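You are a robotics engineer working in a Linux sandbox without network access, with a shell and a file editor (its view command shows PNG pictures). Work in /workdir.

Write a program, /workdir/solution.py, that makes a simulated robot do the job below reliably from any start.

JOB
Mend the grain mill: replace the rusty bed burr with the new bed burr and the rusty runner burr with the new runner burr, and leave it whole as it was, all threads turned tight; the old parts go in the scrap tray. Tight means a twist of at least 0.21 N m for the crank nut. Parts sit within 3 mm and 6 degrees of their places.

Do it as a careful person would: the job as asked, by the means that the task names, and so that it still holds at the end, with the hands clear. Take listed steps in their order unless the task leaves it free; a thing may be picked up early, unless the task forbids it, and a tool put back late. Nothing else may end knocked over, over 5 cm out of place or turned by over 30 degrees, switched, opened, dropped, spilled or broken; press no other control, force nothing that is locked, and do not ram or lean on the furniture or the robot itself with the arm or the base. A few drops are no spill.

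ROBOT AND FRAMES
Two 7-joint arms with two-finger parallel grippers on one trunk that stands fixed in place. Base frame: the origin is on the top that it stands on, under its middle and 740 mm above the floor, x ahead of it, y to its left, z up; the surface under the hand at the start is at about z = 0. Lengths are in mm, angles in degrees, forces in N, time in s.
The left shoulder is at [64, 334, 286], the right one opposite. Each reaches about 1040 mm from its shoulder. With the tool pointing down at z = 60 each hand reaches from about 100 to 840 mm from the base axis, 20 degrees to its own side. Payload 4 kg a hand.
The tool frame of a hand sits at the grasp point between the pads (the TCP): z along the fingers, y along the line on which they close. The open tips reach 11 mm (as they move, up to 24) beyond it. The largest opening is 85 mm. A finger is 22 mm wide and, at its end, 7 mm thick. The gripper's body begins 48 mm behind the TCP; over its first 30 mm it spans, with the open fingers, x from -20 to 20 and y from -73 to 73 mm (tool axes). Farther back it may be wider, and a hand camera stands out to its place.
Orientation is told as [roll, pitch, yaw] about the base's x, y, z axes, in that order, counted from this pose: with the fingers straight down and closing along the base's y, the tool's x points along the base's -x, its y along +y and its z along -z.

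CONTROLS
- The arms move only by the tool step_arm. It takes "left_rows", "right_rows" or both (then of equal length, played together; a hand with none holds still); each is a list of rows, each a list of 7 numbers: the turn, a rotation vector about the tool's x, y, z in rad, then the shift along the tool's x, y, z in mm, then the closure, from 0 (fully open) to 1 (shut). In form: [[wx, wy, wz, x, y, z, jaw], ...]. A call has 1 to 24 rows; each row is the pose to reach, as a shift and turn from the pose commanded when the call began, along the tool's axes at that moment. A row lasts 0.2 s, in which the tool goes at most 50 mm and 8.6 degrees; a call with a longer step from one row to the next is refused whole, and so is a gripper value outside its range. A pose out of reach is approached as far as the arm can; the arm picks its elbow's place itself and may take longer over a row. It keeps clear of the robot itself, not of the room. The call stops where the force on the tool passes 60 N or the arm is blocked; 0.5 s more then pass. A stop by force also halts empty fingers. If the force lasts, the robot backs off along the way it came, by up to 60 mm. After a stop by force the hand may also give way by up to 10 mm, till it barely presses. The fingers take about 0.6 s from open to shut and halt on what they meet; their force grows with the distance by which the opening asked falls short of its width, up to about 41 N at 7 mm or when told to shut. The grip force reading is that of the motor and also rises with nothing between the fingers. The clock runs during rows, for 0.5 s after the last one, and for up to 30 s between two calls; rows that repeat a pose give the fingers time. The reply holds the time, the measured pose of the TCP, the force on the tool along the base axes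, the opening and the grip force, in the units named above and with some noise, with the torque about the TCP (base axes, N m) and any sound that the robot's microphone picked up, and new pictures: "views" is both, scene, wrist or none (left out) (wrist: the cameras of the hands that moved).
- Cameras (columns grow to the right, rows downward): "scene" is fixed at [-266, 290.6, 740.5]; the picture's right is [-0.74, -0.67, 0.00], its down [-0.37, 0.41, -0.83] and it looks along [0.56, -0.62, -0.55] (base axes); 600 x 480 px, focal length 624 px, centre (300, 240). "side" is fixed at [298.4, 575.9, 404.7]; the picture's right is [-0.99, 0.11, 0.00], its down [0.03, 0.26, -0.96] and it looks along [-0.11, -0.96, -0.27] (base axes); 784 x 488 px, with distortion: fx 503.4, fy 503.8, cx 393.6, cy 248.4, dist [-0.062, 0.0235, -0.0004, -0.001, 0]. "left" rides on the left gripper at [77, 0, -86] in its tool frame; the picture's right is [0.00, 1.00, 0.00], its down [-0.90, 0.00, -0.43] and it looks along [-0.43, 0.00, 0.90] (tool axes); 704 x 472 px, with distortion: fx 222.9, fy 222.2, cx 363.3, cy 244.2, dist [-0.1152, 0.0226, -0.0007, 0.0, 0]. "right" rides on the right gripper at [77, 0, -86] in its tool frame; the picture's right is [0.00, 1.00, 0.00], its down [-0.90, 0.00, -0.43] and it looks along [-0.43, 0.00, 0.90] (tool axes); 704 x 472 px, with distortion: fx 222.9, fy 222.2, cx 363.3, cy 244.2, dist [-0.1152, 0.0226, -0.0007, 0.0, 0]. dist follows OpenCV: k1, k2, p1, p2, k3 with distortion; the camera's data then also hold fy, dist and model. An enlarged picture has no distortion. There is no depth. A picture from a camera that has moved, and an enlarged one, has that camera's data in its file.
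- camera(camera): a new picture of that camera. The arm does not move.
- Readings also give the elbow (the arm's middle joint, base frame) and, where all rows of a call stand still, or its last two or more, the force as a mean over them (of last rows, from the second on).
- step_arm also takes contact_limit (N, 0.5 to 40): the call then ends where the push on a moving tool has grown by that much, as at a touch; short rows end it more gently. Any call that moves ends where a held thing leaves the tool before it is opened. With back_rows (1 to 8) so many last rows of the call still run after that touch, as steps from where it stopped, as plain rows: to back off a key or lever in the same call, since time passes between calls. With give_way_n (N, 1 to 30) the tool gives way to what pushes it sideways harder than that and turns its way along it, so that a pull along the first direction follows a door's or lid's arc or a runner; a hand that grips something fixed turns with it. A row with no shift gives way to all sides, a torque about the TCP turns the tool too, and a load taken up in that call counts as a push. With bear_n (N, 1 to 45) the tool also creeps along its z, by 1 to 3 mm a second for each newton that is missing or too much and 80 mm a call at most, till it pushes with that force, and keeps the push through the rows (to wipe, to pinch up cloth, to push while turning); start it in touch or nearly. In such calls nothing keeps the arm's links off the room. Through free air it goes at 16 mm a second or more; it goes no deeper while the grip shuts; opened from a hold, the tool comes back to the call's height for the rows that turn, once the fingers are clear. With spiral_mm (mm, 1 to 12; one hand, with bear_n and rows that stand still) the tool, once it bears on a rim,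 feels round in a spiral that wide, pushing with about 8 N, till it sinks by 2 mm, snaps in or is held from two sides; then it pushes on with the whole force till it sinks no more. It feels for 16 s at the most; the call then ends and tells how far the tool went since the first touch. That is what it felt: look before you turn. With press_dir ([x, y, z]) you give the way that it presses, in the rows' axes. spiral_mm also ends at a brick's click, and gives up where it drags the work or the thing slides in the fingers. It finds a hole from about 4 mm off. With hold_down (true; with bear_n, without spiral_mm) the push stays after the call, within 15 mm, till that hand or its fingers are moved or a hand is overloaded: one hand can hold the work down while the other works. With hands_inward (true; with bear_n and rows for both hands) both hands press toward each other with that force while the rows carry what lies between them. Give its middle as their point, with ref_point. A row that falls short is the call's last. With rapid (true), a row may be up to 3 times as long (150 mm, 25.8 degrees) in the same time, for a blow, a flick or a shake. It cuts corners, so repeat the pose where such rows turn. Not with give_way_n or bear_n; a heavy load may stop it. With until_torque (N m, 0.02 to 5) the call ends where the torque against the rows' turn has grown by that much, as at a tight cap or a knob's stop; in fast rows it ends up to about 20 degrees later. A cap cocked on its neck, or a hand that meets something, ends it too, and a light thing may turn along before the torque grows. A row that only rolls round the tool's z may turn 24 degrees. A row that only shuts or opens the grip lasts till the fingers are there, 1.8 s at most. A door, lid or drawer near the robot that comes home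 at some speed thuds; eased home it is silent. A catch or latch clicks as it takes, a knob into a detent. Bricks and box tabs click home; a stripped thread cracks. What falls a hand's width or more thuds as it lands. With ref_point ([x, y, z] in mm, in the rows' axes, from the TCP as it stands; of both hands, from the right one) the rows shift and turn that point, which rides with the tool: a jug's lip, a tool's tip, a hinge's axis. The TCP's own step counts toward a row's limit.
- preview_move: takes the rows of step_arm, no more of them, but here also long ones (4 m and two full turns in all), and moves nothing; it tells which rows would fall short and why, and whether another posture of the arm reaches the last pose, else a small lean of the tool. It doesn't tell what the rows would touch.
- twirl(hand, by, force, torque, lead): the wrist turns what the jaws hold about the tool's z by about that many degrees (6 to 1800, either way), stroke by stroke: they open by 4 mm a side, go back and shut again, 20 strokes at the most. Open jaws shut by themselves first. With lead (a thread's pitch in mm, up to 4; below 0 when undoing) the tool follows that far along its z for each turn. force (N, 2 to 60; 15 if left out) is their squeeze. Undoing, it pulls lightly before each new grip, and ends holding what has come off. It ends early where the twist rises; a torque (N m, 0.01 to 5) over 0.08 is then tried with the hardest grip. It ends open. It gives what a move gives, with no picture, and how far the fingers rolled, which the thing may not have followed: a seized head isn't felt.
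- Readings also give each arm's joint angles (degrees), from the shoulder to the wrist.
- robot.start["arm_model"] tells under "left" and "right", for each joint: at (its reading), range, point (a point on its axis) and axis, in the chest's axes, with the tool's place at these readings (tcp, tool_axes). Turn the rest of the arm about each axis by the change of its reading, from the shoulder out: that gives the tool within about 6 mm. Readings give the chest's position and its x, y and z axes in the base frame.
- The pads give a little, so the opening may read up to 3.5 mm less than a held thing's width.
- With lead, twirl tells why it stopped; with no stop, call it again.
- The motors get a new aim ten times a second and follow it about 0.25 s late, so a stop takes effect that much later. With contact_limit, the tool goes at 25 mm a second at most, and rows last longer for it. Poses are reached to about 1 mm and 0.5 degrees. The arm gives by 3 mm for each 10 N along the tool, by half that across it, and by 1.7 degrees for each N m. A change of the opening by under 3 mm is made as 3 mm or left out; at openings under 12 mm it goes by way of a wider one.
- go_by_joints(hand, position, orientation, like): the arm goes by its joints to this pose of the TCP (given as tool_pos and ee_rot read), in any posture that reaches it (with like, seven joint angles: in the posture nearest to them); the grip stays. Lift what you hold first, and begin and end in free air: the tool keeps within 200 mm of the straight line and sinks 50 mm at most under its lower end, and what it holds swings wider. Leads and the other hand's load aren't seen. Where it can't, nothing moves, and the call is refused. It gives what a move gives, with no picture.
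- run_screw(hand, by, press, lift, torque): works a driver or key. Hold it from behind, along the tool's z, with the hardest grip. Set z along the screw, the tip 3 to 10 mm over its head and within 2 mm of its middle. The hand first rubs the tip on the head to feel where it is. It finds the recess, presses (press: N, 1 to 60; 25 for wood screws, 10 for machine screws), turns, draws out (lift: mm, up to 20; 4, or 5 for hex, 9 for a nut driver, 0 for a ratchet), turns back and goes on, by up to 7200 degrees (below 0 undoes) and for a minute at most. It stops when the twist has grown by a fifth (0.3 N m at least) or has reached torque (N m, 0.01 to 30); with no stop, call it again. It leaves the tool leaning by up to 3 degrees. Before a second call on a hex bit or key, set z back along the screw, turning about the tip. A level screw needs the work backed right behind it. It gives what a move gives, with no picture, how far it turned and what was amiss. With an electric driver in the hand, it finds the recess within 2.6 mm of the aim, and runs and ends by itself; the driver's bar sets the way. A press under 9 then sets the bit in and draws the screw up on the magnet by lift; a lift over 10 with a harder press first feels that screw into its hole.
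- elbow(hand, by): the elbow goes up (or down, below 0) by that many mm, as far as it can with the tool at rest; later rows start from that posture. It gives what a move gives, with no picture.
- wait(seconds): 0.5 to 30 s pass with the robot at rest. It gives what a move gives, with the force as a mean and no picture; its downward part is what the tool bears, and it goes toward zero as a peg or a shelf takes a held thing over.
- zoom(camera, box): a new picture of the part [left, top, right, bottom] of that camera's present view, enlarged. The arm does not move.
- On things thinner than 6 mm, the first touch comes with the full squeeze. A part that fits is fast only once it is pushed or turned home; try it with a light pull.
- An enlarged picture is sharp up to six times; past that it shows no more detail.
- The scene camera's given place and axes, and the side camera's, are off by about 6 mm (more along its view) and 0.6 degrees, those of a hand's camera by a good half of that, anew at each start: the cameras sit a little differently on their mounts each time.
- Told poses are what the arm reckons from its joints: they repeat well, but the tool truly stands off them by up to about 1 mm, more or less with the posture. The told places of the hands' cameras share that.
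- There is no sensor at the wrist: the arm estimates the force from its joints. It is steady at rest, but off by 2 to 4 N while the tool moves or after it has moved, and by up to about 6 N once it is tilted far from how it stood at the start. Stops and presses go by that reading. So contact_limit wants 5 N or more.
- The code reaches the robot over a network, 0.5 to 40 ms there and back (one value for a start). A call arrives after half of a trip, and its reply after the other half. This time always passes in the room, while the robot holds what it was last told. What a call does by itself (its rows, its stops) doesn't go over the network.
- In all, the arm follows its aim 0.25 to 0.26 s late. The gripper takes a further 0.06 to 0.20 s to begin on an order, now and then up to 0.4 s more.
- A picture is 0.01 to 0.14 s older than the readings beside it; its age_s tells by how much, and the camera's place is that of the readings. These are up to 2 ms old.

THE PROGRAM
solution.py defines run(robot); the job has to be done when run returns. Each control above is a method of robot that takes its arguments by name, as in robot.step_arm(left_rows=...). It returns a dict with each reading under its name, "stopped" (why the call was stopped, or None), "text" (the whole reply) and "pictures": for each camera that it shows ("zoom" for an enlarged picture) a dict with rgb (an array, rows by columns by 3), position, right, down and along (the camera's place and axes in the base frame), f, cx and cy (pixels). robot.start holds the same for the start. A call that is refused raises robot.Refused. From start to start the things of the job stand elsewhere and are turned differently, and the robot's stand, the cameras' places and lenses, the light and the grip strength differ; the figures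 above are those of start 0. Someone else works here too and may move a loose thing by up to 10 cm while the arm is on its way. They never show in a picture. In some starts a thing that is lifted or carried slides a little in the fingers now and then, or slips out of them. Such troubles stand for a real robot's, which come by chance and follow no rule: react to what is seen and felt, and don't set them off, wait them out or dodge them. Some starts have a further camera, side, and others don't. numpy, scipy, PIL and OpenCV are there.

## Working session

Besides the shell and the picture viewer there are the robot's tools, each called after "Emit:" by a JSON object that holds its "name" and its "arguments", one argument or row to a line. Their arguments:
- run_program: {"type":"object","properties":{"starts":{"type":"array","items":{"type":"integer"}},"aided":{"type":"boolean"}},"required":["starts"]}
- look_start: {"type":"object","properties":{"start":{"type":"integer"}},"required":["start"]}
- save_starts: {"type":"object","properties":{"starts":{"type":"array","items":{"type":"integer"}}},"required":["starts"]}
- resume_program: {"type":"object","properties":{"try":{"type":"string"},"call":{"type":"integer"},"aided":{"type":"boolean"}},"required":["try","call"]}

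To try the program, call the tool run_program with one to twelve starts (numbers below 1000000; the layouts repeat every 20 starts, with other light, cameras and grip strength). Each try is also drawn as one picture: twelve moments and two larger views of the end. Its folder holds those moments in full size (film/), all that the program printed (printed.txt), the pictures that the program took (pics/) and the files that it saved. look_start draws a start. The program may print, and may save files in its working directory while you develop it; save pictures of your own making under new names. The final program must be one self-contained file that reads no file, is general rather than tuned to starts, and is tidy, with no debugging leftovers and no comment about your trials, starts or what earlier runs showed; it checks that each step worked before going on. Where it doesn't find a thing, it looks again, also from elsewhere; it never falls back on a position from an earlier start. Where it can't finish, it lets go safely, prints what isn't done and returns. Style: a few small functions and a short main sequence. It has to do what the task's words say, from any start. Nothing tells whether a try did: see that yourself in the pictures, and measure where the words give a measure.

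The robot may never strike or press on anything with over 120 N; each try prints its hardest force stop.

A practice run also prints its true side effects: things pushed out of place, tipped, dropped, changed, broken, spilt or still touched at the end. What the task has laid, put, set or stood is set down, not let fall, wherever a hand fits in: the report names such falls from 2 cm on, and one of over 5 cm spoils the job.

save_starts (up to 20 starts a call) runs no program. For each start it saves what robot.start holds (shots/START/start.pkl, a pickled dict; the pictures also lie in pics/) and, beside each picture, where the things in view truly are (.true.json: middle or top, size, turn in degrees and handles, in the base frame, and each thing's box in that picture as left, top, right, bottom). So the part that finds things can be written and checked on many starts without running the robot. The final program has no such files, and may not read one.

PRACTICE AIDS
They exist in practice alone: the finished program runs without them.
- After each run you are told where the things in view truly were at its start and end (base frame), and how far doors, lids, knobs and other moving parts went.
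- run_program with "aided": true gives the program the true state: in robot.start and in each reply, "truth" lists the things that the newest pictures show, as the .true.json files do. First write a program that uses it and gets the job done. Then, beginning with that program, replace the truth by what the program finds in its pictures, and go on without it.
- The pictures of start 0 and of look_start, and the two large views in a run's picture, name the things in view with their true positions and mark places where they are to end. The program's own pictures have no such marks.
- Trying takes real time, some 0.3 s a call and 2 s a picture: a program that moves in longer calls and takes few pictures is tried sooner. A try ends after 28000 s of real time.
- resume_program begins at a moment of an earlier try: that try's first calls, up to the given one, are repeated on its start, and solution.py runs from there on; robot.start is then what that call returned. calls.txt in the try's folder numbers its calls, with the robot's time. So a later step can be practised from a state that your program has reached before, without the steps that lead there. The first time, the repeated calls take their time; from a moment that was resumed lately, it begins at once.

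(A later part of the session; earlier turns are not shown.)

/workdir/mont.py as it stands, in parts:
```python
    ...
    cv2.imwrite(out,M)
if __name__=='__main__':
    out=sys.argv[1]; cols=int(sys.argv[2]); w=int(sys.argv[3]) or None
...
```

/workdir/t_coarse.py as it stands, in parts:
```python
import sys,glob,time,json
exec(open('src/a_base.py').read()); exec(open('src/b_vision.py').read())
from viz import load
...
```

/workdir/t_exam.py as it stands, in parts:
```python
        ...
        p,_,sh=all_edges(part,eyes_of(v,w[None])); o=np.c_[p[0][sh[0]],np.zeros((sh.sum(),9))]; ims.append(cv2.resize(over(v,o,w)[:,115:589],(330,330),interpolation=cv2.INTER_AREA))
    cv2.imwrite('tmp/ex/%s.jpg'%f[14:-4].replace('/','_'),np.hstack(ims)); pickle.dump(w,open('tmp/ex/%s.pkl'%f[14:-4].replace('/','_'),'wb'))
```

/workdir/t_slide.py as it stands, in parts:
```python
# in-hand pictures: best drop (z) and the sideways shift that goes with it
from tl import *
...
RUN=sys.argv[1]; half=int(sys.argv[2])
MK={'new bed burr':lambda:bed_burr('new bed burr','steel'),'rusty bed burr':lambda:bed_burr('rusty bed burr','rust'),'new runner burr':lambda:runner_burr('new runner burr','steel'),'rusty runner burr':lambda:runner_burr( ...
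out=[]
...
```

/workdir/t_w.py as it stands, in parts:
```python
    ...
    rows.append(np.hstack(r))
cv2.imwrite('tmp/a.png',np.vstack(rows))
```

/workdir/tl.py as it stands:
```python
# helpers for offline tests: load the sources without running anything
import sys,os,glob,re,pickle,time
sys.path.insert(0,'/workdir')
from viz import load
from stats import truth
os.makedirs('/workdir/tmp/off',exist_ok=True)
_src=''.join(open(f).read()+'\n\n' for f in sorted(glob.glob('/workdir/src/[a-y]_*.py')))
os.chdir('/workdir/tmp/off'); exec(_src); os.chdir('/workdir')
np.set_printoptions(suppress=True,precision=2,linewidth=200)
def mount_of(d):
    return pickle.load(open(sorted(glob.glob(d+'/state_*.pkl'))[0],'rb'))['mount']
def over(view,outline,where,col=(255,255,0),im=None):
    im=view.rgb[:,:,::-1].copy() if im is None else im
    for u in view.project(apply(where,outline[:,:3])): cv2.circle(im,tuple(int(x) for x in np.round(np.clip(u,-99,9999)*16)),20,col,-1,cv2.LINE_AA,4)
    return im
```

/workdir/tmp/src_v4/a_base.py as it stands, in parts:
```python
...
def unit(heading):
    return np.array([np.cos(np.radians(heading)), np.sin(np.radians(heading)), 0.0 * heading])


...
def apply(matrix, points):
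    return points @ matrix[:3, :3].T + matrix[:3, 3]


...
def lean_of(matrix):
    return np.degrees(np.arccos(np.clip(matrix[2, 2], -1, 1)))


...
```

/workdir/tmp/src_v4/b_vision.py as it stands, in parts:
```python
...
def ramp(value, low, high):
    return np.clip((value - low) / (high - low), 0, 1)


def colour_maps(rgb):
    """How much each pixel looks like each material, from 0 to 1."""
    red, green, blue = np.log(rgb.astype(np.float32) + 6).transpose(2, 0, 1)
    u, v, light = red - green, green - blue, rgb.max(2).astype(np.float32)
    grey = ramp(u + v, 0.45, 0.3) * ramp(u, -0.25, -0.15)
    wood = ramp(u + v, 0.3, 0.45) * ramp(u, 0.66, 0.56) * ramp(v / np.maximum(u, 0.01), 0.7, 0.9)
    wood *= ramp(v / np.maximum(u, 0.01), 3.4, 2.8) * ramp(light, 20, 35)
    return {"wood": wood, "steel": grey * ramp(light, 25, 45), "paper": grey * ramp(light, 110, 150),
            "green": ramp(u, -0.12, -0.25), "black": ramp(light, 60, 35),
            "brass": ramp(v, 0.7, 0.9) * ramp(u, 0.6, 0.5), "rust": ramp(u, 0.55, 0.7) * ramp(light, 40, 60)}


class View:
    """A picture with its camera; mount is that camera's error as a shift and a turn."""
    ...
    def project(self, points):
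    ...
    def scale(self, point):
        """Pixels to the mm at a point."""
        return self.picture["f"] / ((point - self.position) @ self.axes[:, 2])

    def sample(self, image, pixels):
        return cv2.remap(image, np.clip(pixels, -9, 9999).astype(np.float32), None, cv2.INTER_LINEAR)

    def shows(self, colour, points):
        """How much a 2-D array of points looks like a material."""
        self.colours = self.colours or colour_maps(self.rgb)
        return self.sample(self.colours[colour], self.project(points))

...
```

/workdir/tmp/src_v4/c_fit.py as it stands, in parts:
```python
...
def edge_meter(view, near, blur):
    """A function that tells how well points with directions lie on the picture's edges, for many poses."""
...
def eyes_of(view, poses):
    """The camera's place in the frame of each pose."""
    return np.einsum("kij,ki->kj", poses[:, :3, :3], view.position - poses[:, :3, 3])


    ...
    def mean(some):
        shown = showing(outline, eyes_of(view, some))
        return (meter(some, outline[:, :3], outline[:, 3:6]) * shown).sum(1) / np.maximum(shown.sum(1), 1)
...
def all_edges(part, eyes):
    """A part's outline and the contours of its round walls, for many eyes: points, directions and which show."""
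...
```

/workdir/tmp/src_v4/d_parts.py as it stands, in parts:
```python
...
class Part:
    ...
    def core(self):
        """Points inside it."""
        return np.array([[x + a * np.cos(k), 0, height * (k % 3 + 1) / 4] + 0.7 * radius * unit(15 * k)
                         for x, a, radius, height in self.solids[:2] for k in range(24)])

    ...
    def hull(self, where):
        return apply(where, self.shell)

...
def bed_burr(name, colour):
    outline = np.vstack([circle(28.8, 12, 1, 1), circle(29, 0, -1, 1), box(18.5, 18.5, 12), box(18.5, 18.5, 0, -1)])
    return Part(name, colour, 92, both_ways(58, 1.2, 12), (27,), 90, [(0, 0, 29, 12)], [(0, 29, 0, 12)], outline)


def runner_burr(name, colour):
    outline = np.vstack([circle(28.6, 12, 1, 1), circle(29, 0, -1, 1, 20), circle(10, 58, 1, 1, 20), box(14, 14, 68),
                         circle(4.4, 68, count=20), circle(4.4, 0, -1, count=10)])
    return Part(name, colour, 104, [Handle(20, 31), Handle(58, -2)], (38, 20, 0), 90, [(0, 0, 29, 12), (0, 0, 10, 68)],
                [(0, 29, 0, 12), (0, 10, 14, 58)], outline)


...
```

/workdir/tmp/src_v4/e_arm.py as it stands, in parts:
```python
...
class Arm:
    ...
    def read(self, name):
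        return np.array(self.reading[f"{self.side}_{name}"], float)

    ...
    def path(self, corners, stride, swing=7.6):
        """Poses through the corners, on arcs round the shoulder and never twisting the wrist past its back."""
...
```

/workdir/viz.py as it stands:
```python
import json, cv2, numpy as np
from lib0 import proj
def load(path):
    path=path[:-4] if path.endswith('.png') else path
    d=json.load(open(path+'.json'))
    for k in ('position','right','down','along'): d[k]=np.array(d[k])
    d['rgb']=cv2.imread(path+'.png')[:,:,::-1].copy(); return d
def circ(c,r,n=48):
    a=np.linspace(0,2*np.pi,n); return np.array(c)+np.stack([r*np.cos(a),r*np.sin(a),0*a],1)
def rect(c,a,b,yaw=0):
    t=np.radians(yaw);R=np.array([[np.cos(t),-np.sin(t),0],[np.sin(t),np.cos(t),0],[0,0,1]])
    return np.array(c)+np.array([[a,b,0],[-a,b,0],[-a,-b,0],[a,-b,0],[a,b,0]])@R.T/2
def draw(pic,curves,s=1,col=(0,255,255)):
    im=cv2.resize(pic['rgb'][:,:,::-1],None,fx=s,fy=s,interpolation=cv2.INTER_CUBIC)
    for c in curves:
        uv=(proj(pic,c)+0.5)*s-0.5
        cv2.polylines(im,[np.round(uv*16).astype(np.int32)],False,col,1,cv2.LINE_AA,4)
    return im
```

```bash
cd /workdir && cat tmp/s0.txt tmp/s1.txt | sed 's/new bed burr/nbed/; s/rusty bed burr/rbed/; s/new runner burr/nrun/; s/rusty runner burr/rrun/; s/crank nut/nut/; s/  */ /g; s/best drop/d/' | sort -k3,3 -s | awk '{ if ($0 ~ /\| d (0|-0) /) {sub(/\|[^|]*$/,"")}; print }' | cut -c1-110
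```

```text
202 s102 crank z 41 at0 0.59 x -0.3 | d 1 0.60 x -1.0 | 53 57 59 60 60 58 54 50 46 42 40
202 s254 crank z199 at0 0.57 x -0.1 | d 2 0.59 x -2.0 | 51 55 57 59 59 57 54 50 47 44 42
204 s104 crank z 40 at0 0.51 x 0.4 | d 3 0.52 x -1.8 | 49 50 51 52 52 52 51 49 45 42 40
204 s335 crank z199 at0 0.52 x -0.2 | d 1 0.53 x -0.8 | 47 50 52 53 53 53 52 51 49 48 44
209 s102 crank z 40 at0 0.53 x -0.5 | d 1 0.54 x -1.2 | 48 50 53 54 54 53 51 48 45 41 39
209 s257 crank z198 at0 0.52 x 0.5 | d 2 0.54 x -1.2 | 45 49 52 54 54 54 54 53 50 46 44
214 s103 crank z 40 at0 0.53 x -0.0 | d 2 0.54 x -1.7 | 49 52 53 54 54 53 51 48 44 40 38
214 s371 crank z199 at0 0.55 x -0.6 | d 1 0.56 x -1.2 | 47 51 55 56 56 56 55 53 50 47 45
218 s124 crank z 40 at0 0.55 x 0.4 | d 2 0.57 x -1.4 | 49 53 55 56 57 57 56 54 51 47 43
218 s278 crank z200 at0 0.57 x 0.9 | d 3 0.60 x -1.6 | 48 53 57 59 59 60 59 58 55 52 49
203 s101 crank z 40 at0 0.56 x 0.6 | d 2 0.57 x -1.0 | 51 54 56 57 57 57 55 52 47 44 42
203 s307 crank z198 at0 0.59 x 0.4 | d 2 0.60 x -1.5 | 50 55 59 60 60 60 58 56 52 48 46
205 s103 crank z 40 at0 0.56 x 2.5 | d 2 0.60 x 0.7 | 52 54 56 59 60 60 57 53 47 43 41
205 s320 crank z199 at0 0.57 x -2.0 | d 1 0.58 x -2.7 | 49 54 57 58 57 57 56 53 49 45 43
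208 s107 crank z 40 at0 0.52 x 1.6 | d 2 0.57 x 0.1 | 47 50 52 55 57 56 55 52 49 45 41
208 s367 crank z198 at0 0.54 x -0.7 | d 3 0.58 x -3.1 | 45 51 54 56 56 58 57 55 52 50 48
212 s103 crank z 40 at0 0.53 x 0.8 | d 3 0.55 x -1.7 | 48 51 53 55 55 55 55 52 50 45 43
212 s256 crank z198 at0 0.58 x -0.2 | d 1 0.59 x -1.0 | 51 54 58 59 59 59 59 57 54 52 50
217 s101 crank z 40 at0 0.58 x 0.1 | d 1 0.59 x -0.5 | 52 55 58 59 58 57 54 50 46 43 41
217 s251 crank z198 at0 0.54 x 0.6 | d 3 0.58 x -1.7 | 47 51 54 56 56 58 57 55 53 50 47
220 s105 crank z 39 at0 0.57 x 1.0 | d 3 0.62 x -1.1 | 51 54 57 60 62 62 61 58 54 50 45
220 s234 crank z199 at0 0.56 x -0.5 | d 1 0.58 x -1.2 | 48 53 56 58 57 57 56 54 51 49 46
202 s119 hopper z 40 at0 0.32 x 1.0 | d -1 0.48 x 1.5 | 47 48 32 24 29 28 24 20 20 19 24
202 s234 hopper z199 at0 0.46 x -0.9 | d -1 0.61 x -0.2 | 45 61 46 31 28 37 31 25 24 23 23
204 s121 hopper z 40 at0 0.37 x 0.9 | d -1 0.50 x 1.6 | 44 50 37 27 27 30 25 25 22 23 26
204 s316 hopper z199 at0 0.42 x -0.6 | d -1 0.51 x 0.2 | 42 51 42 30 27 33 29 25 21 21 20
209 s119 hopper z 40 at0 0.42 x -0.4 | d -1 0.48 x 0.4 | 35 48 42 29 25 29 28 25 20 18 22
209 s235 hopper z200 at0 0.50 x 1.5 | d 0 0.50 x 1.5 
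214 s140 hopper z 40 at0 0.54 x -0.3 | d -1 0.60 x 0.4 | 43 60 54 33 29 36 36 32 28 26 26
214 s351 hopper z199 at0 0.34 x 0.9 | d -1 0.52 x 1.8 | 50 52 34 25 30 35 31 26 25 21 29
218 s141 hopper z 40 at0 0.48 x 1.1 | d 1 0.54 x 0.4 | 33 34 48 54 42 31 30 32 33 28 25
218 s259 hopper z198 at0 0.53 x 0.3 | d -1 0.54 x 1.0 | 38 54 53 35 29 33 34 30 25 24 23
203 s118 hopper z 40 at0 0.47 x 1.4 | d -1 0.61 x 2.2 | 49 61 47 31 27 36 35 30 24 21 22
203 s288 hopper z200 at0 0.48 x -0.7 | d -1 0.60 x 0.1 | 49 60 48 33 31 37 37 29 25 25 25
205 s120 hopper z 40 at0 0.41 x -0.3 | d -1 0.50 x 0.3 | 38 50 41 33 27 28 28 23 21 20 19
205 s300 hopper z198 at0 0.56 x 1.3 | d 0 0.56 x 1.3 
208 s124 hopper z 39 at0 0.52 x 0.6 | d 0 0.52 x 0.6 
208 s347 hopper z199 at0 0.55 x 0.2 | d 0 0.55 x 0.2 
212 s121 hopper z 40 at0 0.52 x -0.0 | d -1 0.58 x 0.7 | 44 58 52 33 30 36 35 32 27 24 23
212 s237 hopper z197 at0 0.52 x 0.3 | d -1 0.56 x 1.1 | 40 56 52 34 28 34 35 31 27 23 26
217 s118 hopper z 40 at0 0.44 x 0.2 | d -1 0.50 x 0.9 | 37 50 44 31 26 30 31 30 25 23 21
217 s232 hopper z199 at0 0.55 x -0.1 | d -1 0.55 x 0.6 | 38 55 55 35 28 32 35 32 26 24 22
220 s122 hopper z 39 at0 0.48 x 0.4 | d -1 0.49 x 1.0 | 35 49 48 34 27 29 31 31 27 23 21
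220 s214 hopper z199 at0 0.56 x -0.4 | d 0 0.56 x -0.4 
202 s177 nbed z 41 at0 0.47 x 0.6 | d 2 0.53 x -0.7 | 32 41 47 51 53 50 39 35 32 29 26
202 s193 nbed z198 at0 0.59 x 0.0 | d 0 0.59 x 0.0 
204 s208 nbed z198 at0 0.34 x 2.7 | d 3 0.52 x 2.7 | 27 26 34 39 47 52 50 49 46 36 28
204 s219 nbed z198 at0 0.35 x 0.3 | d 3 0.54 x 0.1 | 28 27 35 41 51 54 51 49 44 35 32
204 s231 nbed z 40 at0 0.26 x -0.9 | d 5 0.54 x -1.7 | 19 22 26 30 38 47 53 54 52 52 44
204 s278 nbed z198 at0 0.54 x 1.1 | d 0 0.54 x 1.1 
209 s181 nbed z 39 at0 0.44 x 2.6 | d 1 0.47 x -1.4 | 22 33 44 47 47 40 32 21 21 19 20
209 s197 nbed z198 at0 0.45 x -1.7 | d 1 0.50 x -1.9 | 30 36 45 50 47 43 39 32 28 26 26
214 s195 nbed z 40 at0 0.40 x -0.2 | d 2 0.46 x -3.3 | 30 37 40 38 46 41 37 27 20 18 17
214 s309 nbed z199 at0 0.54 x -0.1 | d 1 0.62 x -0.3 | 37 45 54 62 58 55 49 37 33 36 38
218 s200 nbed z 40 at0 0.44 x 1.5 | d 4 0.59 x -2.5 | 26 35 44 48 51 55 59 48 37 29 24
218 s219 nbed z198 at0 0.52 x 0.8 | d 1 0.56 x 0.6 | 35 42 52 56 53 51 45 33 28 33 34
203 s231 nbed z 40 at0 0.52 x 0.3 | d 3 0.58 x -3.0 | 39 48 52 55 55 58 46 35 31 27 23
203 s247 nbed z199 at0 0.52 x -0.6 | d 1 0.55 x -0.8 | 31 40 52 55 51 48 42 29 26 30 29
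205 s176 nbed z 39 at0 0.45 x 1.0 | d 2 0.50 x -2.2 | 38 42 45 48 50 39 32 27 24 21 19
205 s194 nbed z199 at0 0.25 x 2.7 | d 6 0.57 x -0.4 | 27 26 25 27 27 33 45 55 57 52 50
205 s207 nbed z199 at0 0.25 x -2.3 | d 5 0.56 x -3.1 | 24 24 25 28 36 43 53 56 53 51 45
205 s214 nbed z 39 at0 0.19 x -3.3 | d 8 0.61 x -4.3 | 22 25 19 21 26 31 37 42 51 58 61
205 s232 nbed z199 at0 0.55 x -0.3 | d 1 0.56 x -0.4 | 37 45 55 56 53 48 39 31 29 32 34
208 s244 nbed z 39 at0 0.45 x 1.3 | d 2 0.52 x -2.0 | 30 41 45 47 52 51 41 32 26 24 19
208 s260 nbed z199 at0 0.24 x 2.8 | d 5 0.53 x 0.2 | 26 24 24 25 31 41 50 53 51 47 44
208 s266 nbed z 40 at0 0.28 x 1.2 | d 5 0.55 x 0.3 | 21 23 28 31 36 44 52 55 52 53 50
208 s286 nbed z198 at0 0.47 x -0.8 | d 1 0.58 x -1.0 | 31 38 47 58 55 52 50 42 33 30 28
212 s178 nbed z 40 at0 0.44 x 0.4 | d 2 0.50 x -2.1 | 35 42 44 43 50 46 33 30 27 24 21
212 s195 nbed z199 at0 0.55 x 0.1 | d 1 0.58 x -0.1 | 39 46 55 58 53 52 46 34 31 34 35
217 s173 nbed z 41 at0 0.43 x 0.1 | d 2 0.48 x -2.3 | 34 40 43 40 48 45 35 30 27 24 21
217 s191 nbed z199 at0 0.47 x -1.3 | d 1 0.54 x -1.5 | 32 39 47 54 53 52 49 38 35 37 37
220 s175 nbed z200 at0 0.45 x 1.0 | d 1 0.54 x 0.9 | 30 37 45 54 52 50 48 38 30 30 32
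202 s216 nrun z199 at0 0.53 x -0.1 | d 1 0.56 x -0.8 | 44 53 53 56 50 44 41 41 37 33 23
204 s297 nrun z199 at0 0.42 x -0.5 | d 1 0.46 x -1.3 | 37 42 42 46 46 42 37 37 35 32 23
209 s217 nrun z199 at0 0.44 x -0.3 | d 1 0.46 x -1.9 | 38 44 44 46 46 43 37 35 35 33 28
214 s332 nrun z198 at0 0.47 x 1.6 | d 2 0.51 x -0.5 | 38 43 47 47 51 47 40 37 37 36 34
218 s241 nrun z199 at0 0.37 x 1.6 | d 4 0.48 x -1.5 | 28 30 37 44 46 47 48 46 37 35 36
203 s270 nrun z199 at0 0.46 x 1.2 | d 2 0.48 x -0.8 | 37 44 46 46 48 45 36 35 35 34 30
205 s255 nrun z199 at0 0.50 x 0.3 | d 2 0.52 x -1.9 | 41 48 50 51 52 46 40 39 38 36 24
208 s309 nrun z198 at0 0.50 x -0.5 | d 2 0.53 x -2.7 | 36 43 50 48 53 52 45 41 40 28 26
212 s219 nrun z198 at0 0.41 x 0.3 | d 1 0.47 x -1.0 | 40 42 41 47 46 39 35 36 35 32 30
217 s214 nrun z199 at0 0.52 x 0.7 | d 2 0.54 x 0.1 | 48 52 52 53 54 54 50 45 40 36 33
220 s195 nrun z198 at0 0.50 x 0.8 | d 2 0.51 x -1.4 | 36 43 50 47 51 48 41 38 39 38 34
202 s085 nut z 40 at0 0.42 x -1.0 | d 4 0.45 x -4.5 | 41 42 42 43 45 44 45 44 40 37 34
202 s274 nut z199 at0 0.46 x 0.2 | d 2 0.47 x -1.4 | 43 45 46 46 47 47 47 45 40 38 37
204 s087 nut z 40 at0 0.44 x 1.8 | d 4 0.48 x -1.3 | 43 43 44 44 45 46 48 46 42 38 35
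204 s356 nut z199 at0 0.42 x 1.0 | d 4 0.44 x -2.0 | 40 41 42 43 43 43 44 44 42 39 36
206 s084 nut z 40 at0 0.47 x 0.5 | d 5 0.50 x -3.1 | 44 45 47 48 48 49 49 50 48 44 38
209 s084 nut z 40 at0 0.38 x 1.4 | d 5 0.41 x -2.8 | 36 37 38 39 40 39 41 41 40 36 32
209 s276 nut z198 at0 0.47 x 0.2 | d 2 0.48 x -1.3 | 44 45 47 48 48 47 48 46 43 38 36
214 s085 nut z 40 at0 0.40 x -0.0 | d 1 0.40 x -0.8 | 39 39 40 40 39 37 38 37 35 33 30
214 s390 nut z199 at0 0.46 x 0.9 | d 4 0.47 x -2.3 | 44 46 46 47 46 46 47 46 45 42 38
218 s106 nut z 39 at0 0.39 x 1.4 | d 6 0.44 x -3.2 | 38 39 39 40 41 42 43 41 44 43 41
218 s299 nut z199 at0 0.49 x 0.9 | d 2 0.51 x -0.6 | 46 48 49 50 51 50 50 50 48 40 37
203 s084 nut z 39 at0 0.45 x -0.1 | d 1 0.47 x -0.8 | 42 43 45 47 46 44 43 44 44 40 37
203 s326 nut z198 at0 0.47 x -0.6 | d 1 0.48 x -1.4 | 46 46 47 48 47 47 47 48 45 40 37
205 s085 nut z 39 at0 0.45 x 1.7 | d 4 0.48 x -1.5 | 42 44 45 46 47 47 48 46 43 40 40
205 s340 nut z198 at0 0.48 x 0.8 | d 0 0.48 x 0.8 
208 s089 nut z 39 at0 0.41 x 1.2 | d 3 0.43 x -1.1 | 40 41 41 42 43 43 43 43 42 42 40
208 s466 nut z 40 at0 0.37 x 1.5 | d 3 0.39 x 1.9 | 37 37 37 37 38 39 37 35 36 36 34
212 s085 nut z 41 at0 0.41 x -0.1 | d 5 0.42 x -4.2 | 39 40 41 41 40 39 40 42 41 38 37
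212 s276 nut z199 at0 0.48 x -0.8 | d 4 0.51 x -3.9 | 47 47 48 49 49 50 51 50 46 42 39
217 s084 nut z 40 at0 0.45 x 2.1 | d 4 0.46 x -0.9 | 42 44 45 45 45 46 46 45 44 40 38
217 s270 nut z198 at0 0.46 x -1.1 | d 5 0.49 x -4.8 | 44 44 46 47 48 49 49 49 48 44 41
220 s087 nut z 40 at0 0.44 x 2.0 | d 5 0.46 x -1.7 | 44 44 44 45 45 45 45 46 44 44 42
220 s254 nut z198 at0 0.45 x -0.1 | d 2 0.48 x -1.7 | 43 43 45 47 48 48 47 47 45 43 41
202 s158 rbed z 44 at0 0.62 x 0.6 | d 0 0.62 x 0.6 
204 s159 rbed z 43 at0 0.55 x -0.0 | d 1 0.57 x -0.2 | 34 44 55 57 52 46 37 35 34 34 36
209 s156 rbed z 44 at0 0.58 x -0.4 | d 1 0.59 x -0.6 | 36 45 58 59 55 51 39 36 36 37 36
214 s177 rbed z 42 at0 0.60 x 0.7 | d 1 0.62 x 0.5 | 38 47 60 62 57 51 39 35 35 35 37
218 s181 rbed z 44 at0 0.57 x 0.3 | d 1 0.60 x 0.1 | 37 45 57 60 57 53 41 36 37 38 38
203 s156 rbed z 44 at0 0.69 x 1.3 | d 0 0.69 x 1.3 
205 s157 rbed z 44 at0 0.59 x 0.4 | d 1 0.65 x 0.2 | 38 45 59 65 61 57 50 39 36 37 38
208 s161 rbed z 44 at0 0.48 x 0.2 | d 2 0.63 x -0.1 | 31 38 48 61 63 58 52 43 38 39 37
212 s159 rbed z 44 at0 0.58 x 0.9 | d 1 0.63 x 0.7 | 41 47 58 63 60 57 46 36 35 35 36
217 s155 rbed z 45 at0 0.57 x -0.9 | d 1 0.62 x -1.1 | 33 41 57 62 59 54 45 36 37 39 38
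220 s159 rbed z 45 at0 0.56 x 1.0 | d 1 0.62 x 0.8 | 36 44 56 62 60 56 47 39 37 36 36
202 s138 rrun z 46 at0 0.53 x -0.6 | d 0 0.53 x -0.6 
204 s139 rrun z 43 at0 0.50 x 0.9 | d 1 0.50 x 1.0 | 43 47 50 50 47 44 42 38 35 31 29
209 s137 rrun z 45 at0 0.42 x 0.5 | d -1 0.44 x 0.8 | 41 44 42 41 41 39 37 34 31 28 27
214 s158 rrun z 43 at0 0.44 x 1.6 | d 0 0.44 x 1.6 
218 s161 rrun z 44 at0 0.49 x -0.2 | d 2 0.52 x -0.1 | 41 44 49 52 52 51 47 46 44 40 37
203 s136 rrun z 44 at0 0.36 x 1.3 | d 1 0.40 x 0.4 | 31 37 36 40 35 30 26 24 24 23 23
205 s138 rrun z 44 at0 0.48 x -0.5 | d 1 0.49 x -0.4 | 45 48 48 49 48 45 42 41 40 37 34
208 s142 rrun z 44 at0 0.41 x 0.6 | d 3 0.41 x -0.9 | 32 38 41 40 39 41 41 39 35 33 30
212 s140 rrun z 45 at0 0.48 x -0.3 | d 2 0.49 x -0.0 | 46 48 48 49 49 47 44 40 39 36 33
217 s136 rrun z 44 at0 0.50 x -1.1 | d 0 0.50 x -1.1 
220 s140 rrun z 42 at0 0.47 x -0.1 | d -1 0.48 x -0.2 | 45 48 47 45 43 42 41 39 39 37 33
```

```bash
cd /workdir && cat > t_tmp.py <<'EOF'
from tl import *
fs=['014_start208/e424','014_start208/e573','014_start208/e513','014_start218/'+os.path.basename(glob.glob('runs/014_start218/e*.pkl')[0])[:-4]]
L=pickle.load(open('tmp/elist013.pkl','rb'))
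seen=set()
for f,name,old,d,tilt in L:
    if name=='crank nut' and d<30 and f[:17] not in seen: seen.add(f[:17]); fs.append(f[5:-4])
print(fs)
rows=[]
for f in fs[:8]:
    E=pickle.load(open('runs/'+f+'.pkl','rb')); row=[]
    for p in E['pictures'][1:3]:
        rgb=p['rgb']; r,g,b=np.log(rgb.astype(np.float32)+6).transpose(2,0,1); u,v=r-g,g-b
        print(f,'median u %.2f v %.2f'%(np.median(u),np.median(v)))
        g3=lambda a:np.repeat((np.clip(a,0,1)*255).astype(np.uint8)[...,None],3,2)
        for im in (rgb[:,:,::-1],g3(colour_maps(rgb)['brass']),g3(v/1.6),g3((v-u)/1.2)):
            h,w=im.shape[:2]; row.append(cv2.resize(im[h//5:-h//5,w//2-int(.3*h):w//2+int(.3*h)],(190,190),interpolation=cv2.INTER_AREA))
    rows.append(np.hstack(row))
cv2.imwrite('tmp/a.png',np.vstack(rows))
EOF
python3 t_tmp.py
```

```text
['014_start208/e424', '014_start208/e573', '014_start208/e513', '014_start218/e091', '013_start112/e402', '013_start115/e123']
014_start208/e424 median u 0.39 v 0.54
014_start208/e424 median u 0.41 v 0.56
014_start208/e573 median u 0.37 v 0.53
014_start208/e573 median u 0.36 v 0.50
014_start208/e513 median u 0.37 v 0.55
014_start208/e513 median u 0.36 v 0.51
014_start218/e091 median u 0.04 v 0.25
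014_start218/e091 median u 0.16 v 0.40
013_start112/e402 median u 0.32 v 0.45
013_start112/e402 median u 0.39 v 0.50
013_start115/e123 median u 0.30 v 0.48
013_start115/e123 median u 0.33 v 0.56
```

View /workdir/tmp/a.png

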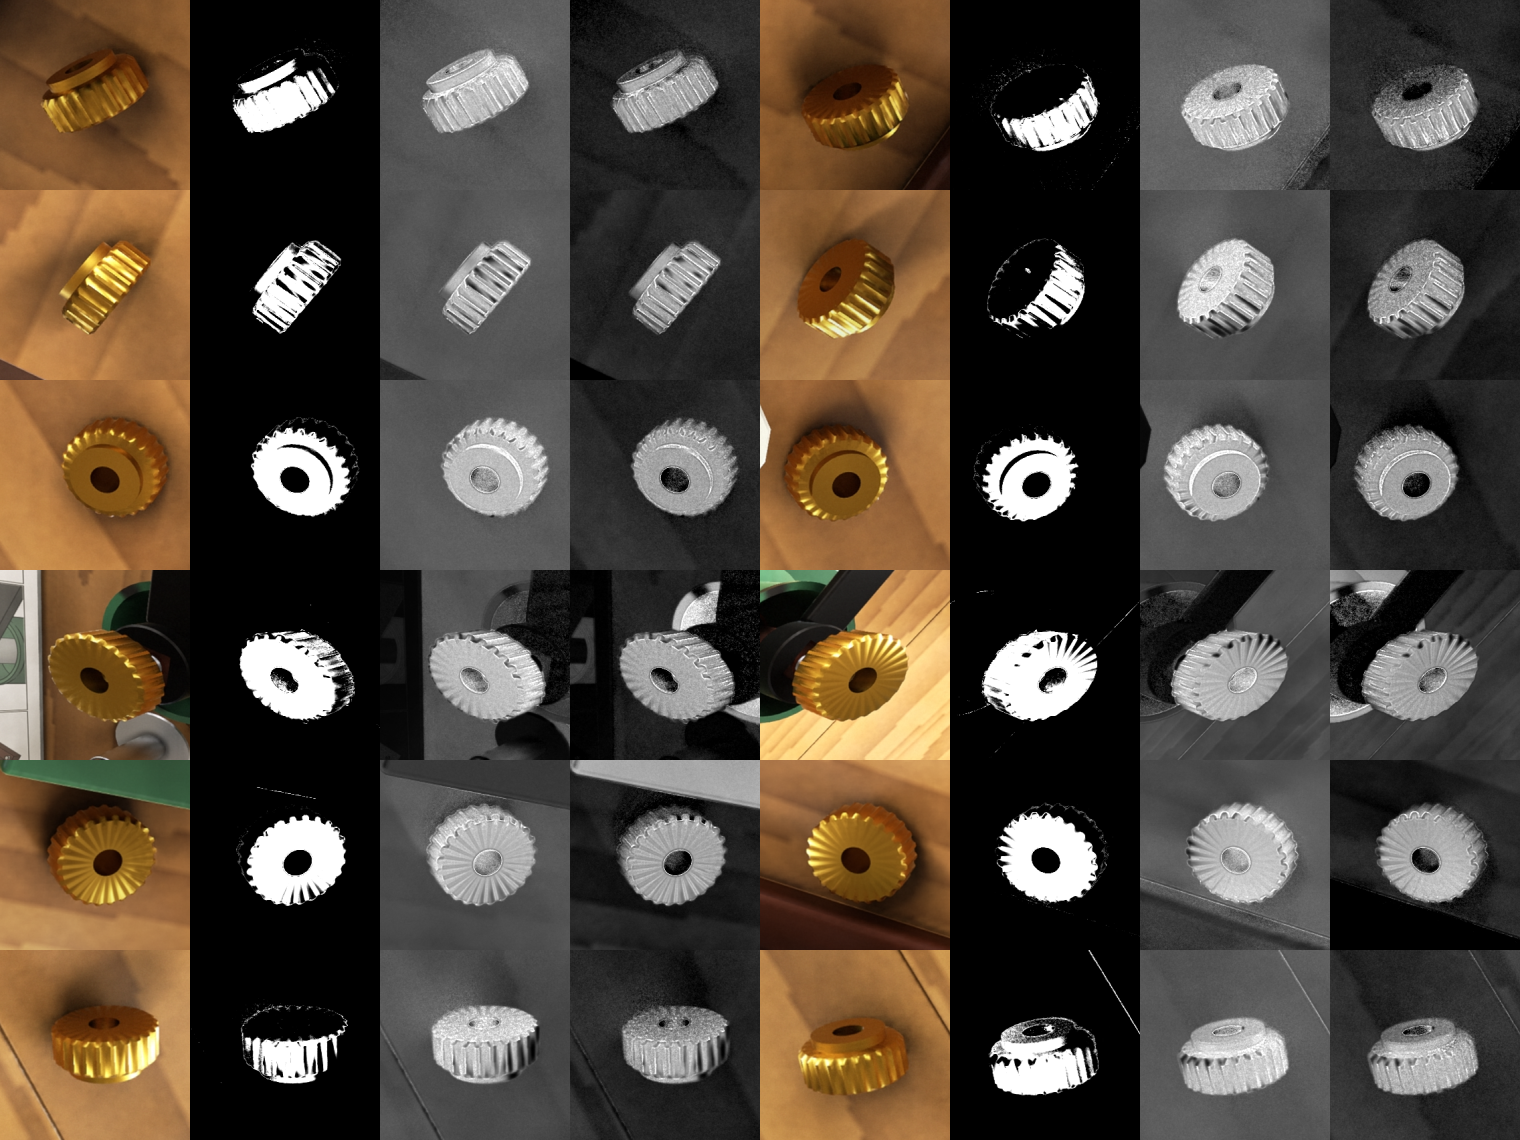

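```bash
cd /workdir && python3 - <<'EOF'
import re
p='src/b_vision.py'; s=open(p).read()
s=s.replace('"brass": ramp(v, 0.7, 0.9) * ramp(u, 0.6, 0.5),','"brass": ramp(v, 0.7, 0.9) * ramp(v - u, 0, 0.15),')
open(p,'w').write(s)
EOF
cat > t_feat.py <<'EOF'
# features of the saved examine records at the saved pose
from tl import *
MK={'new bed burr':lambda:bed_burr('new bed burr','steel'),'rusty bed burr':lambda:bed_burr('rusty bed burr','rust'),'new runner burr':lambda:runner_burr('new runner burr','steel'),'rusty runner burr':lambda:runner_burr('rusty runner burr','rust'),'hopper':mill_hopper,'crank':mill_crank,'crank nut':crank_nut}
def records():
    R=[(f,name,d<40) for f,name,old,d,tilt in pickle.load(open('tmp/elist013.pkl','rb')) if d<50 or old>.2]
    bad={'208/e%d'%n for n in (601,618,627,644,653,668,677,693,702,717,728,741)}|{'214/e230','214/e240'}
    for f in sorted(glob.glob('runs/014*/e*.pkl')):
        E=pickle.load(open(f,'rb'))
        if E['score']>.15: R.append((f,E['name'],f[14:-4] not in bad))
    return R
if __name__=='__main__':
  for f,name,true in sorted(records(),key=lambda r:(r[2],r[1])):
    E=pickle.load(open(f,'rb')); V=[View(p,E['mount']) for p in E['pictures']]; part=MK[name]()
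    c='tmp/ex/%s.pkl'%f[14:-4].replace('/','_'); w=pickle.load(open(c,'rb')) if os.path.exists(c) else E['found']
    e=[];ew=[];ins=[];sil=[]
    for v in V:
        pts,ways,sh=all_edges(part,eyes_of(v,w[None])); m=edge_meter(v,w[:3,3],.3)(w[None],pts,ways)[0]; sh=sh[0]
        px=v.project(apply(w,pts[0])); L=np.linalg.norm(v.project(apply(w,pts[0]+ways))-px,axis=1)/v.scale(w[:3,3])
        e.append(m[sh].mean()); ins.append(v.shows(part.colour,apply(w,part.core[None])).mean())
        P2=v.project(part.hull(w)); dirs=unit(np.arange(0,360,22.5))[:2]; rim=P2[(P2@dirs).argmax(0)]; k=v.scale(w[:3,3]); mid=rim.mean(0)
        inn=rim+(mid-rim)/np.linalg.norm(mid-rim,axis=1,keepdims=True)*2*k; out=rim+dirs.T*2.5*k
        sil.append((v.sample(v.colours[part.colour],inn[None])-v.sample(v.colours[part.colour],out[None])).mean())
    print('T' if true else 'F',f[14:-4],'%-12s'%name.replace(' burr',''),'l%3.0f z%3.0f'%(lean_of(w),w[2,3]),'e',np.sort(e),'in %.2f'%np.mean(ins),'sil',np.sort(sil))
EOF
python3 t_feat.py
```

```text
F 103/e158 crank        l  0 z  0 e [0.48 0.51 0.61] in 0.97 sil [0.41 0.43 0.46]
F 105/e118 crank        l 61 z 11 e [0.46 0.49 0.57] in 0.95 sil [0.3  0.39 0.56]
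F 105/e153 crank        l 83 z 14 e [0.45 0.46 0.55] in 0.77 sil [0.26 0.38 0.42]
F 111/e194 crank        l 81 z 14 e [0.46 0.52 0.65] in 0.90 sil [-0.05  0.2   0.26]
F 111/e204 crank        l 42 z160 e [0.23 0.28 0.3 ] in 0.34 sil [-0.25 -0.23 -0.22]
F 112/e321 crank        l 82 z 15 e [0.33 0.46 0.54] in 0.90 sil [0.24 0.34 0.37]
F 112/e351 crank        l  0 z -0 e [0.47 0.48 0.49] in 0.96 sil [0.39 0.42 0.48]
F 115/e181 crank        l 90 z 15 e [0.07 0.3  0.32] in 0.72 sil [0.06 0.45 0.46]
F 115/e339 crank        l 90 z 15 e [0.37 0.41 0.53] in 0.85 sil [0.07 0.14 0.56]
F 117/e164 crank        l164 z 16 e [0.46 0.51 0.53] in 1.00 sil [0.46 0.51 0.53]
F 103/e128 crank nut    l 72 z 12 e [0.2  0.32 0.39] in 0.98 sil [0.04 0.21 0.24]
F 117/e124 crank nut    l114 z 20 e [0.04 0.44 0.49] in 0.90 sil [-0.01 -0.01  0.15]
F 208/e601 crank nut    l 90 z 15 e [0.19 0.3  0.61] in 0.76 sil [0.04 0.1  0.19]
F 208/e618 crank nut    l 88 z 16 e [0.06 0.67 0.69] in 0.00 sil [0. 0. 0.]
F 208/e627 crank nut    l 90 z 15 e [0.15 0.21 0.47] in 0.84 sil [0.11 0.2  0.29]
F 208/e644 crank nut    l 90 z 15 e [0.11 0.28 0.3 ] in 0.43 sil [-0.07  0.07  0.18]
F 208/e653 crank nut    l 78 z 13 e [0.06 0.26 0.42] in 0.91 sil [0.16 0.32 0.33]
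F 208/e677 crank nut    l 88 z 14 e [0.12 0.18 0.38] in 0.71 sil [0.17 0.23 0.33]
F 208/e702 crank nut    l 67 z 30 e [0.08 0.39 0.53] in 0.03 sil [-0.  0.  0.]
F 208/e728 crank nut    l115 z 27 e [0.07 0.46 0.47] in 0.65 sil [-0.19  0.14  0.19]
F 208/e741 crank nut    l 74 z192 e [0.12 0.16 0.7 ] in 0.00 sil [-0.01  0.    0.  ]
F 106/e078 new bed      l  0 z  0 e [0.41 0.55 0.62] in 1.00 sil [0.63 0.69 1.  ]
F 214/e240 new bed      l 91 z 29 e [0.12 0.23 0.57] in 0.83 sil [0.01 0.18 0.45]
F 101/e067 new runner   l  0 z  0 e [0.11 0.18 0.24] in 0.69 sil [0.04 0.09 0.23]
F 101/e284 new runner   l  6 z  4 e [0.15 0.17 0.2 ] in 0.82 sil [0.09 0.31 0.43]
F 101/e294 new runner   l 96 z 33 e [0.06 0.19 0.26] in 1.00 sil [0.12 0.2  0.37]
F 101/e350 new runner   l 12 z  6 e [0.15 0.19 0.23] in 0.82 sil [0.15 0.17 0.2 ]
F 101/e448 new runner   l  0 z  0 e [0.12 0.19 0.21] in 0.70 sil [0.03 0.1  0.21]
F 106/e265 new runner   l  0 z  0 e [0.21 0.21 0.23] in 0.70 sil [0.37 0.38 1.  ]
F 108/e317 new runner   l110 z 31 e [0.15 0.19 0.2 ] in 0.83 sil [0.   0.   0.13]
F 109/e532 new runner   l108 z 35 e [0.16 0.27 0.31] in 0.87 sil [0.25 0.38 0.44]
F 119/e241 new runner   l 91 z 29 e [0.12 0.25 0.25] in 0.93 sil [0.35 0.37 0.44]
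F 117/e264 rusty bed    l  0 z  0 e [0.47 0.52 0.53] in 0.99 sil [0.5  0.74 0.95]
T 115/e190 crank        l 84 z 92 e [0.48 0.48 0.49] in 0.79 sil [0.34 0.48 0.48]
T 115/e306 crank        l  0 z  0 e [0.48 0.49 0.56] in 0.95 sil [0.34 0.45 0.47]
T 117/e154 crank        l164 z 16 e [0.42 0.49 0.55] in 1.00 sil [0.49 0.51 0.55]
T 112/e402 crank nut    l  0 z -0 e [0.35 0.38 0.41] in 0.99 sil [0.82 0.97 0.98]
T 115/e123 crank nut    l 90 z 15 e [0.42 0.43 0.44] in 0.90 sil [0.77 1.   1.  ]
T 115/e152 crank nut    l  0 z  0 e [0.41 0.42 0.47] in 1.00 sil [0.98 1.   1.  ]
T 208/e395 crank nut    l  0 z  0 e [0.11 0.28 0.49] in 1.00 sil [0.64 0.92 0.97]
T 208/e424 crank nut    l 90 z 15 e [0.21 0.34 0.44] in 0.96 sil [0.37 0.56 0.97]
T 208/e451 crank nut    l 90 z 15 e [0.16 0.26 0.49] in 0.89 sil [0.38 0.58 0.92]
T 208/e481 crank nut    l  0 z  0 e [0.14 0.17 0.45] in 1.00 sil [0.42 0.65 0.94]
T 208/e513 crank nut    l180 z 15 e [0.16 0.2  0.43] in 1.00 sil [0.71 0.86 1.  ]
T 208/e541 crank nut    l 91 z 15 e [0.12 0.4  0.48] in 0.92 sil [0.56 0.68 0.8 ]
T 208/e573 crank nut    l 90 z 15 e [0.12 0.19 0.43] in 0.81 sil [0.17 0.17 0.38]
T 208/e591 crank nut    l 90 z 15 e [0.16 0.17 0.5 ] in 0.78 sil [0.57 0.59 0.91]
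T 218/e091 crank nut    l  5 z181 e [0.51 0.52 0.54] in 0.96 sil [0.78 0.86 0.92]
T 103/e187 hopper       l 94 z 39 e [0.34 0.37 0.42] in 0.89 sil [0.57 0.58 0.74]
T 104/e289 hopper       l  0 z  0 e [0.34 0.37 0.43] in 0.88 sil [0.7  0.86 0.96]
T 104/e319 hopper       l  0 z  0 e [0.38 0.4  0.41] in 0.82 sil [0.69 0.77 0.86]
T 105/e362 hopper       l  0 z -0 e [0.2  0.31 0.5 ] in 0.86 sil [0.33 0.44 0.86]
T 109/e138 hopper       l  0 z  0 e [0.33 0.38 0.41] in 0.84 sil [0.81 0.87 0.88]
T 112/e231 hopper       l101 z 43 e [0.29 0.33 0.4 ] in 0.85 sil [0.39 0.7  0.85]
T 112/e279 hopper       l  0 z  0 e [0.34 0.4  0.44] in 0.87 sil [0.83 0.84 0.87]
T 115/e443 hopper       l 94 z 39 e [0.36 0.39 0.44] in 0.90 sil [0.57 0.57 0.61]
T 117/e194 hopper       l  0 z  0 e [0.35 0.38 0.44] in 0.87 sil [0.84 0.86 0.99]
T 205/e289 hopper       l  0 z  0 e [0.27 0.37 0.5 ] in 0.86 sil [0.74 0.81 0.99]
T 208/e335 hopper       l  0 z -0 e [0.29 0.36 0.39] in 0.87 sil [0.67 0.75 0.97]
T 214/e127 hopper       l  0 z 81 e [0.36 0.42 0.49] in 0.76 sil [0.14 0.31 0.37]
T 103/e353 new bed      l  0 z  0 e [0.39 0.5  0.58] in 1.00 sil [0.54 0.69 1.  ]
T 104/e191 new bed      l180 z 12 e [0.55 0.56 0.61] in 1.00 sil [0.62 0.71 1.  ]
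T 105/e290 new bed      l  0 z -3 e [0.26 0.57 0.59] in 1.00 sil [0.46 0.69 1.  ]
T 106/e088 new bed      l 59 z 30 e [0.03 0.5  0.56] in 0.00 sil [-0.  0.  0.]
T 108/e059 new bed      l180 z 12 e [0.35 0.62 0.68] in 1.00 sil [0.52 0.56 1.  ]
T 109/e276 new bed      l  1 z -2 e [0.66 0.67 0.69] in 1.00 sil [0.62 0.62 1.  ]
T 111/e077 new bed      l  0 z  0 e [0.56 0.62 0.62] in 1.00 sil [0.62 0.64 1.  ]
T 119/e189 new bed      l180 z 12 e [0.55 0.63 0.66] in 1.00 sil [0.56 0.66 0.94]
T 203/e188 new bed      l  0 z  0 e [0.34 0.57 0.57] in 1.00 sil [0.59 0.59 1.  ]
T 203/e216 new bed      l180 z 12 e [0.47 0.59 0.6 ] in 1.00 sil [0.61 0.61 1.  ]
T 204/e196 new bed      l180 z 12 e [0.34 0.56 0.58] in 1.00 sil [0.62 0.62 1.  ]
T 204/e266 new bed      l180 z 12 e [0.27 0.55 0.56] in 1.00 sil [0.36 0.66 1.  ]
T 208/e200 new bed      l180 z 10 e [0.36 0.53 0.62] in 1.00 sil [0.57 0.69 1.  ]
T 208/e231 new bed      l  0 z  0 e [0.09 0.37 0.63] in 1.00 sil [0.39 0.57 1.  ]
T 214/e297 new bed      l180 z 12 e [0.24 0.57 0.62] in 1.00 sil [0.56 0.67 0.68]
T 101/e058 new runner   l111 z 31 e [0.38 0.41 0.45] in 0.56 sil [0.16 0.21 0.26]
T 101/e212 new runner   l110 z 31 e [0.35 0.37 0.43] in 0.57 sil [-0.01  0.11  0.12]
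T 101/e258 new runner   l110 z 31 e [0.39 0.4  0.46] in 0.53 sil [0.08 0.08 0.13]
T 101/e439 new runner   l110 z 31 e [0.37 0.41 0.43] in 0.51 sil [-0.01  0.12  0.13]
T 104/e241 new runner   l  0 z  0 e [0.47 0.49 0.54] in 0.71 sil [0.6  0.62 0.96]
T 108/e114 new runner   l109 z 31 e [0.32 0.35 0.48] in 0.65 sil [0.2  0.27 0.4 ]
T 108/e261 new runner   l109 z 31 e [0.32 0.38 0.45] in 0.66 sil [0.1  0.22 0.38]
T 108/e432 new runner   l111 z 31 e [0.38 0.38 0.4 ] in 0.64 sil [0.11 0.42 0.57]
T 109/e373 new runner   l  0 z  0 e [0.42 0.44 0.53] in 0.75 sil [0.6  0.61 1.  ]
T 109/e412 new runner   l111 z 31 e [0.45 0.49 0.54] in 0.67 sil [0.14 0.25 0.37]
T 119/e250 new runner   l111 z 31 e [0.34 0.38 0.42] in 0.73 sil [0.32 0.36 0.52]
T 103/e280 rusty bed    l  0 z  0 e [0.32 0.52 0.56] in 0.82 sil [0.56 0.79 0.96]
T 109/e186 rusty bed    l  0 z -3 e [0.52 0.62 0.62] in 0.94 sil [0.64 0.84 0.95]
T 117/e273 rusty bed    l 10 z 74 e [0.15 0.18 0.21] in 0.00 sil [0. 0. 0.]
T 103/e245 rusty runner l109 z 31 e [0.32 0.34 0.44] in 0.80 sil [0.52 0.69 0.74]
T 105/e221 rusty runner l  0 z -0 e [0.27 0.4  0.55] in 0.83 sil [0.48 0.53 0.93]
T 117/e223 rusty runner l  0 z  0 e [0.38 0.5  0.53] in 0.80 sil [0.41 0.61 0.8 ]
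```

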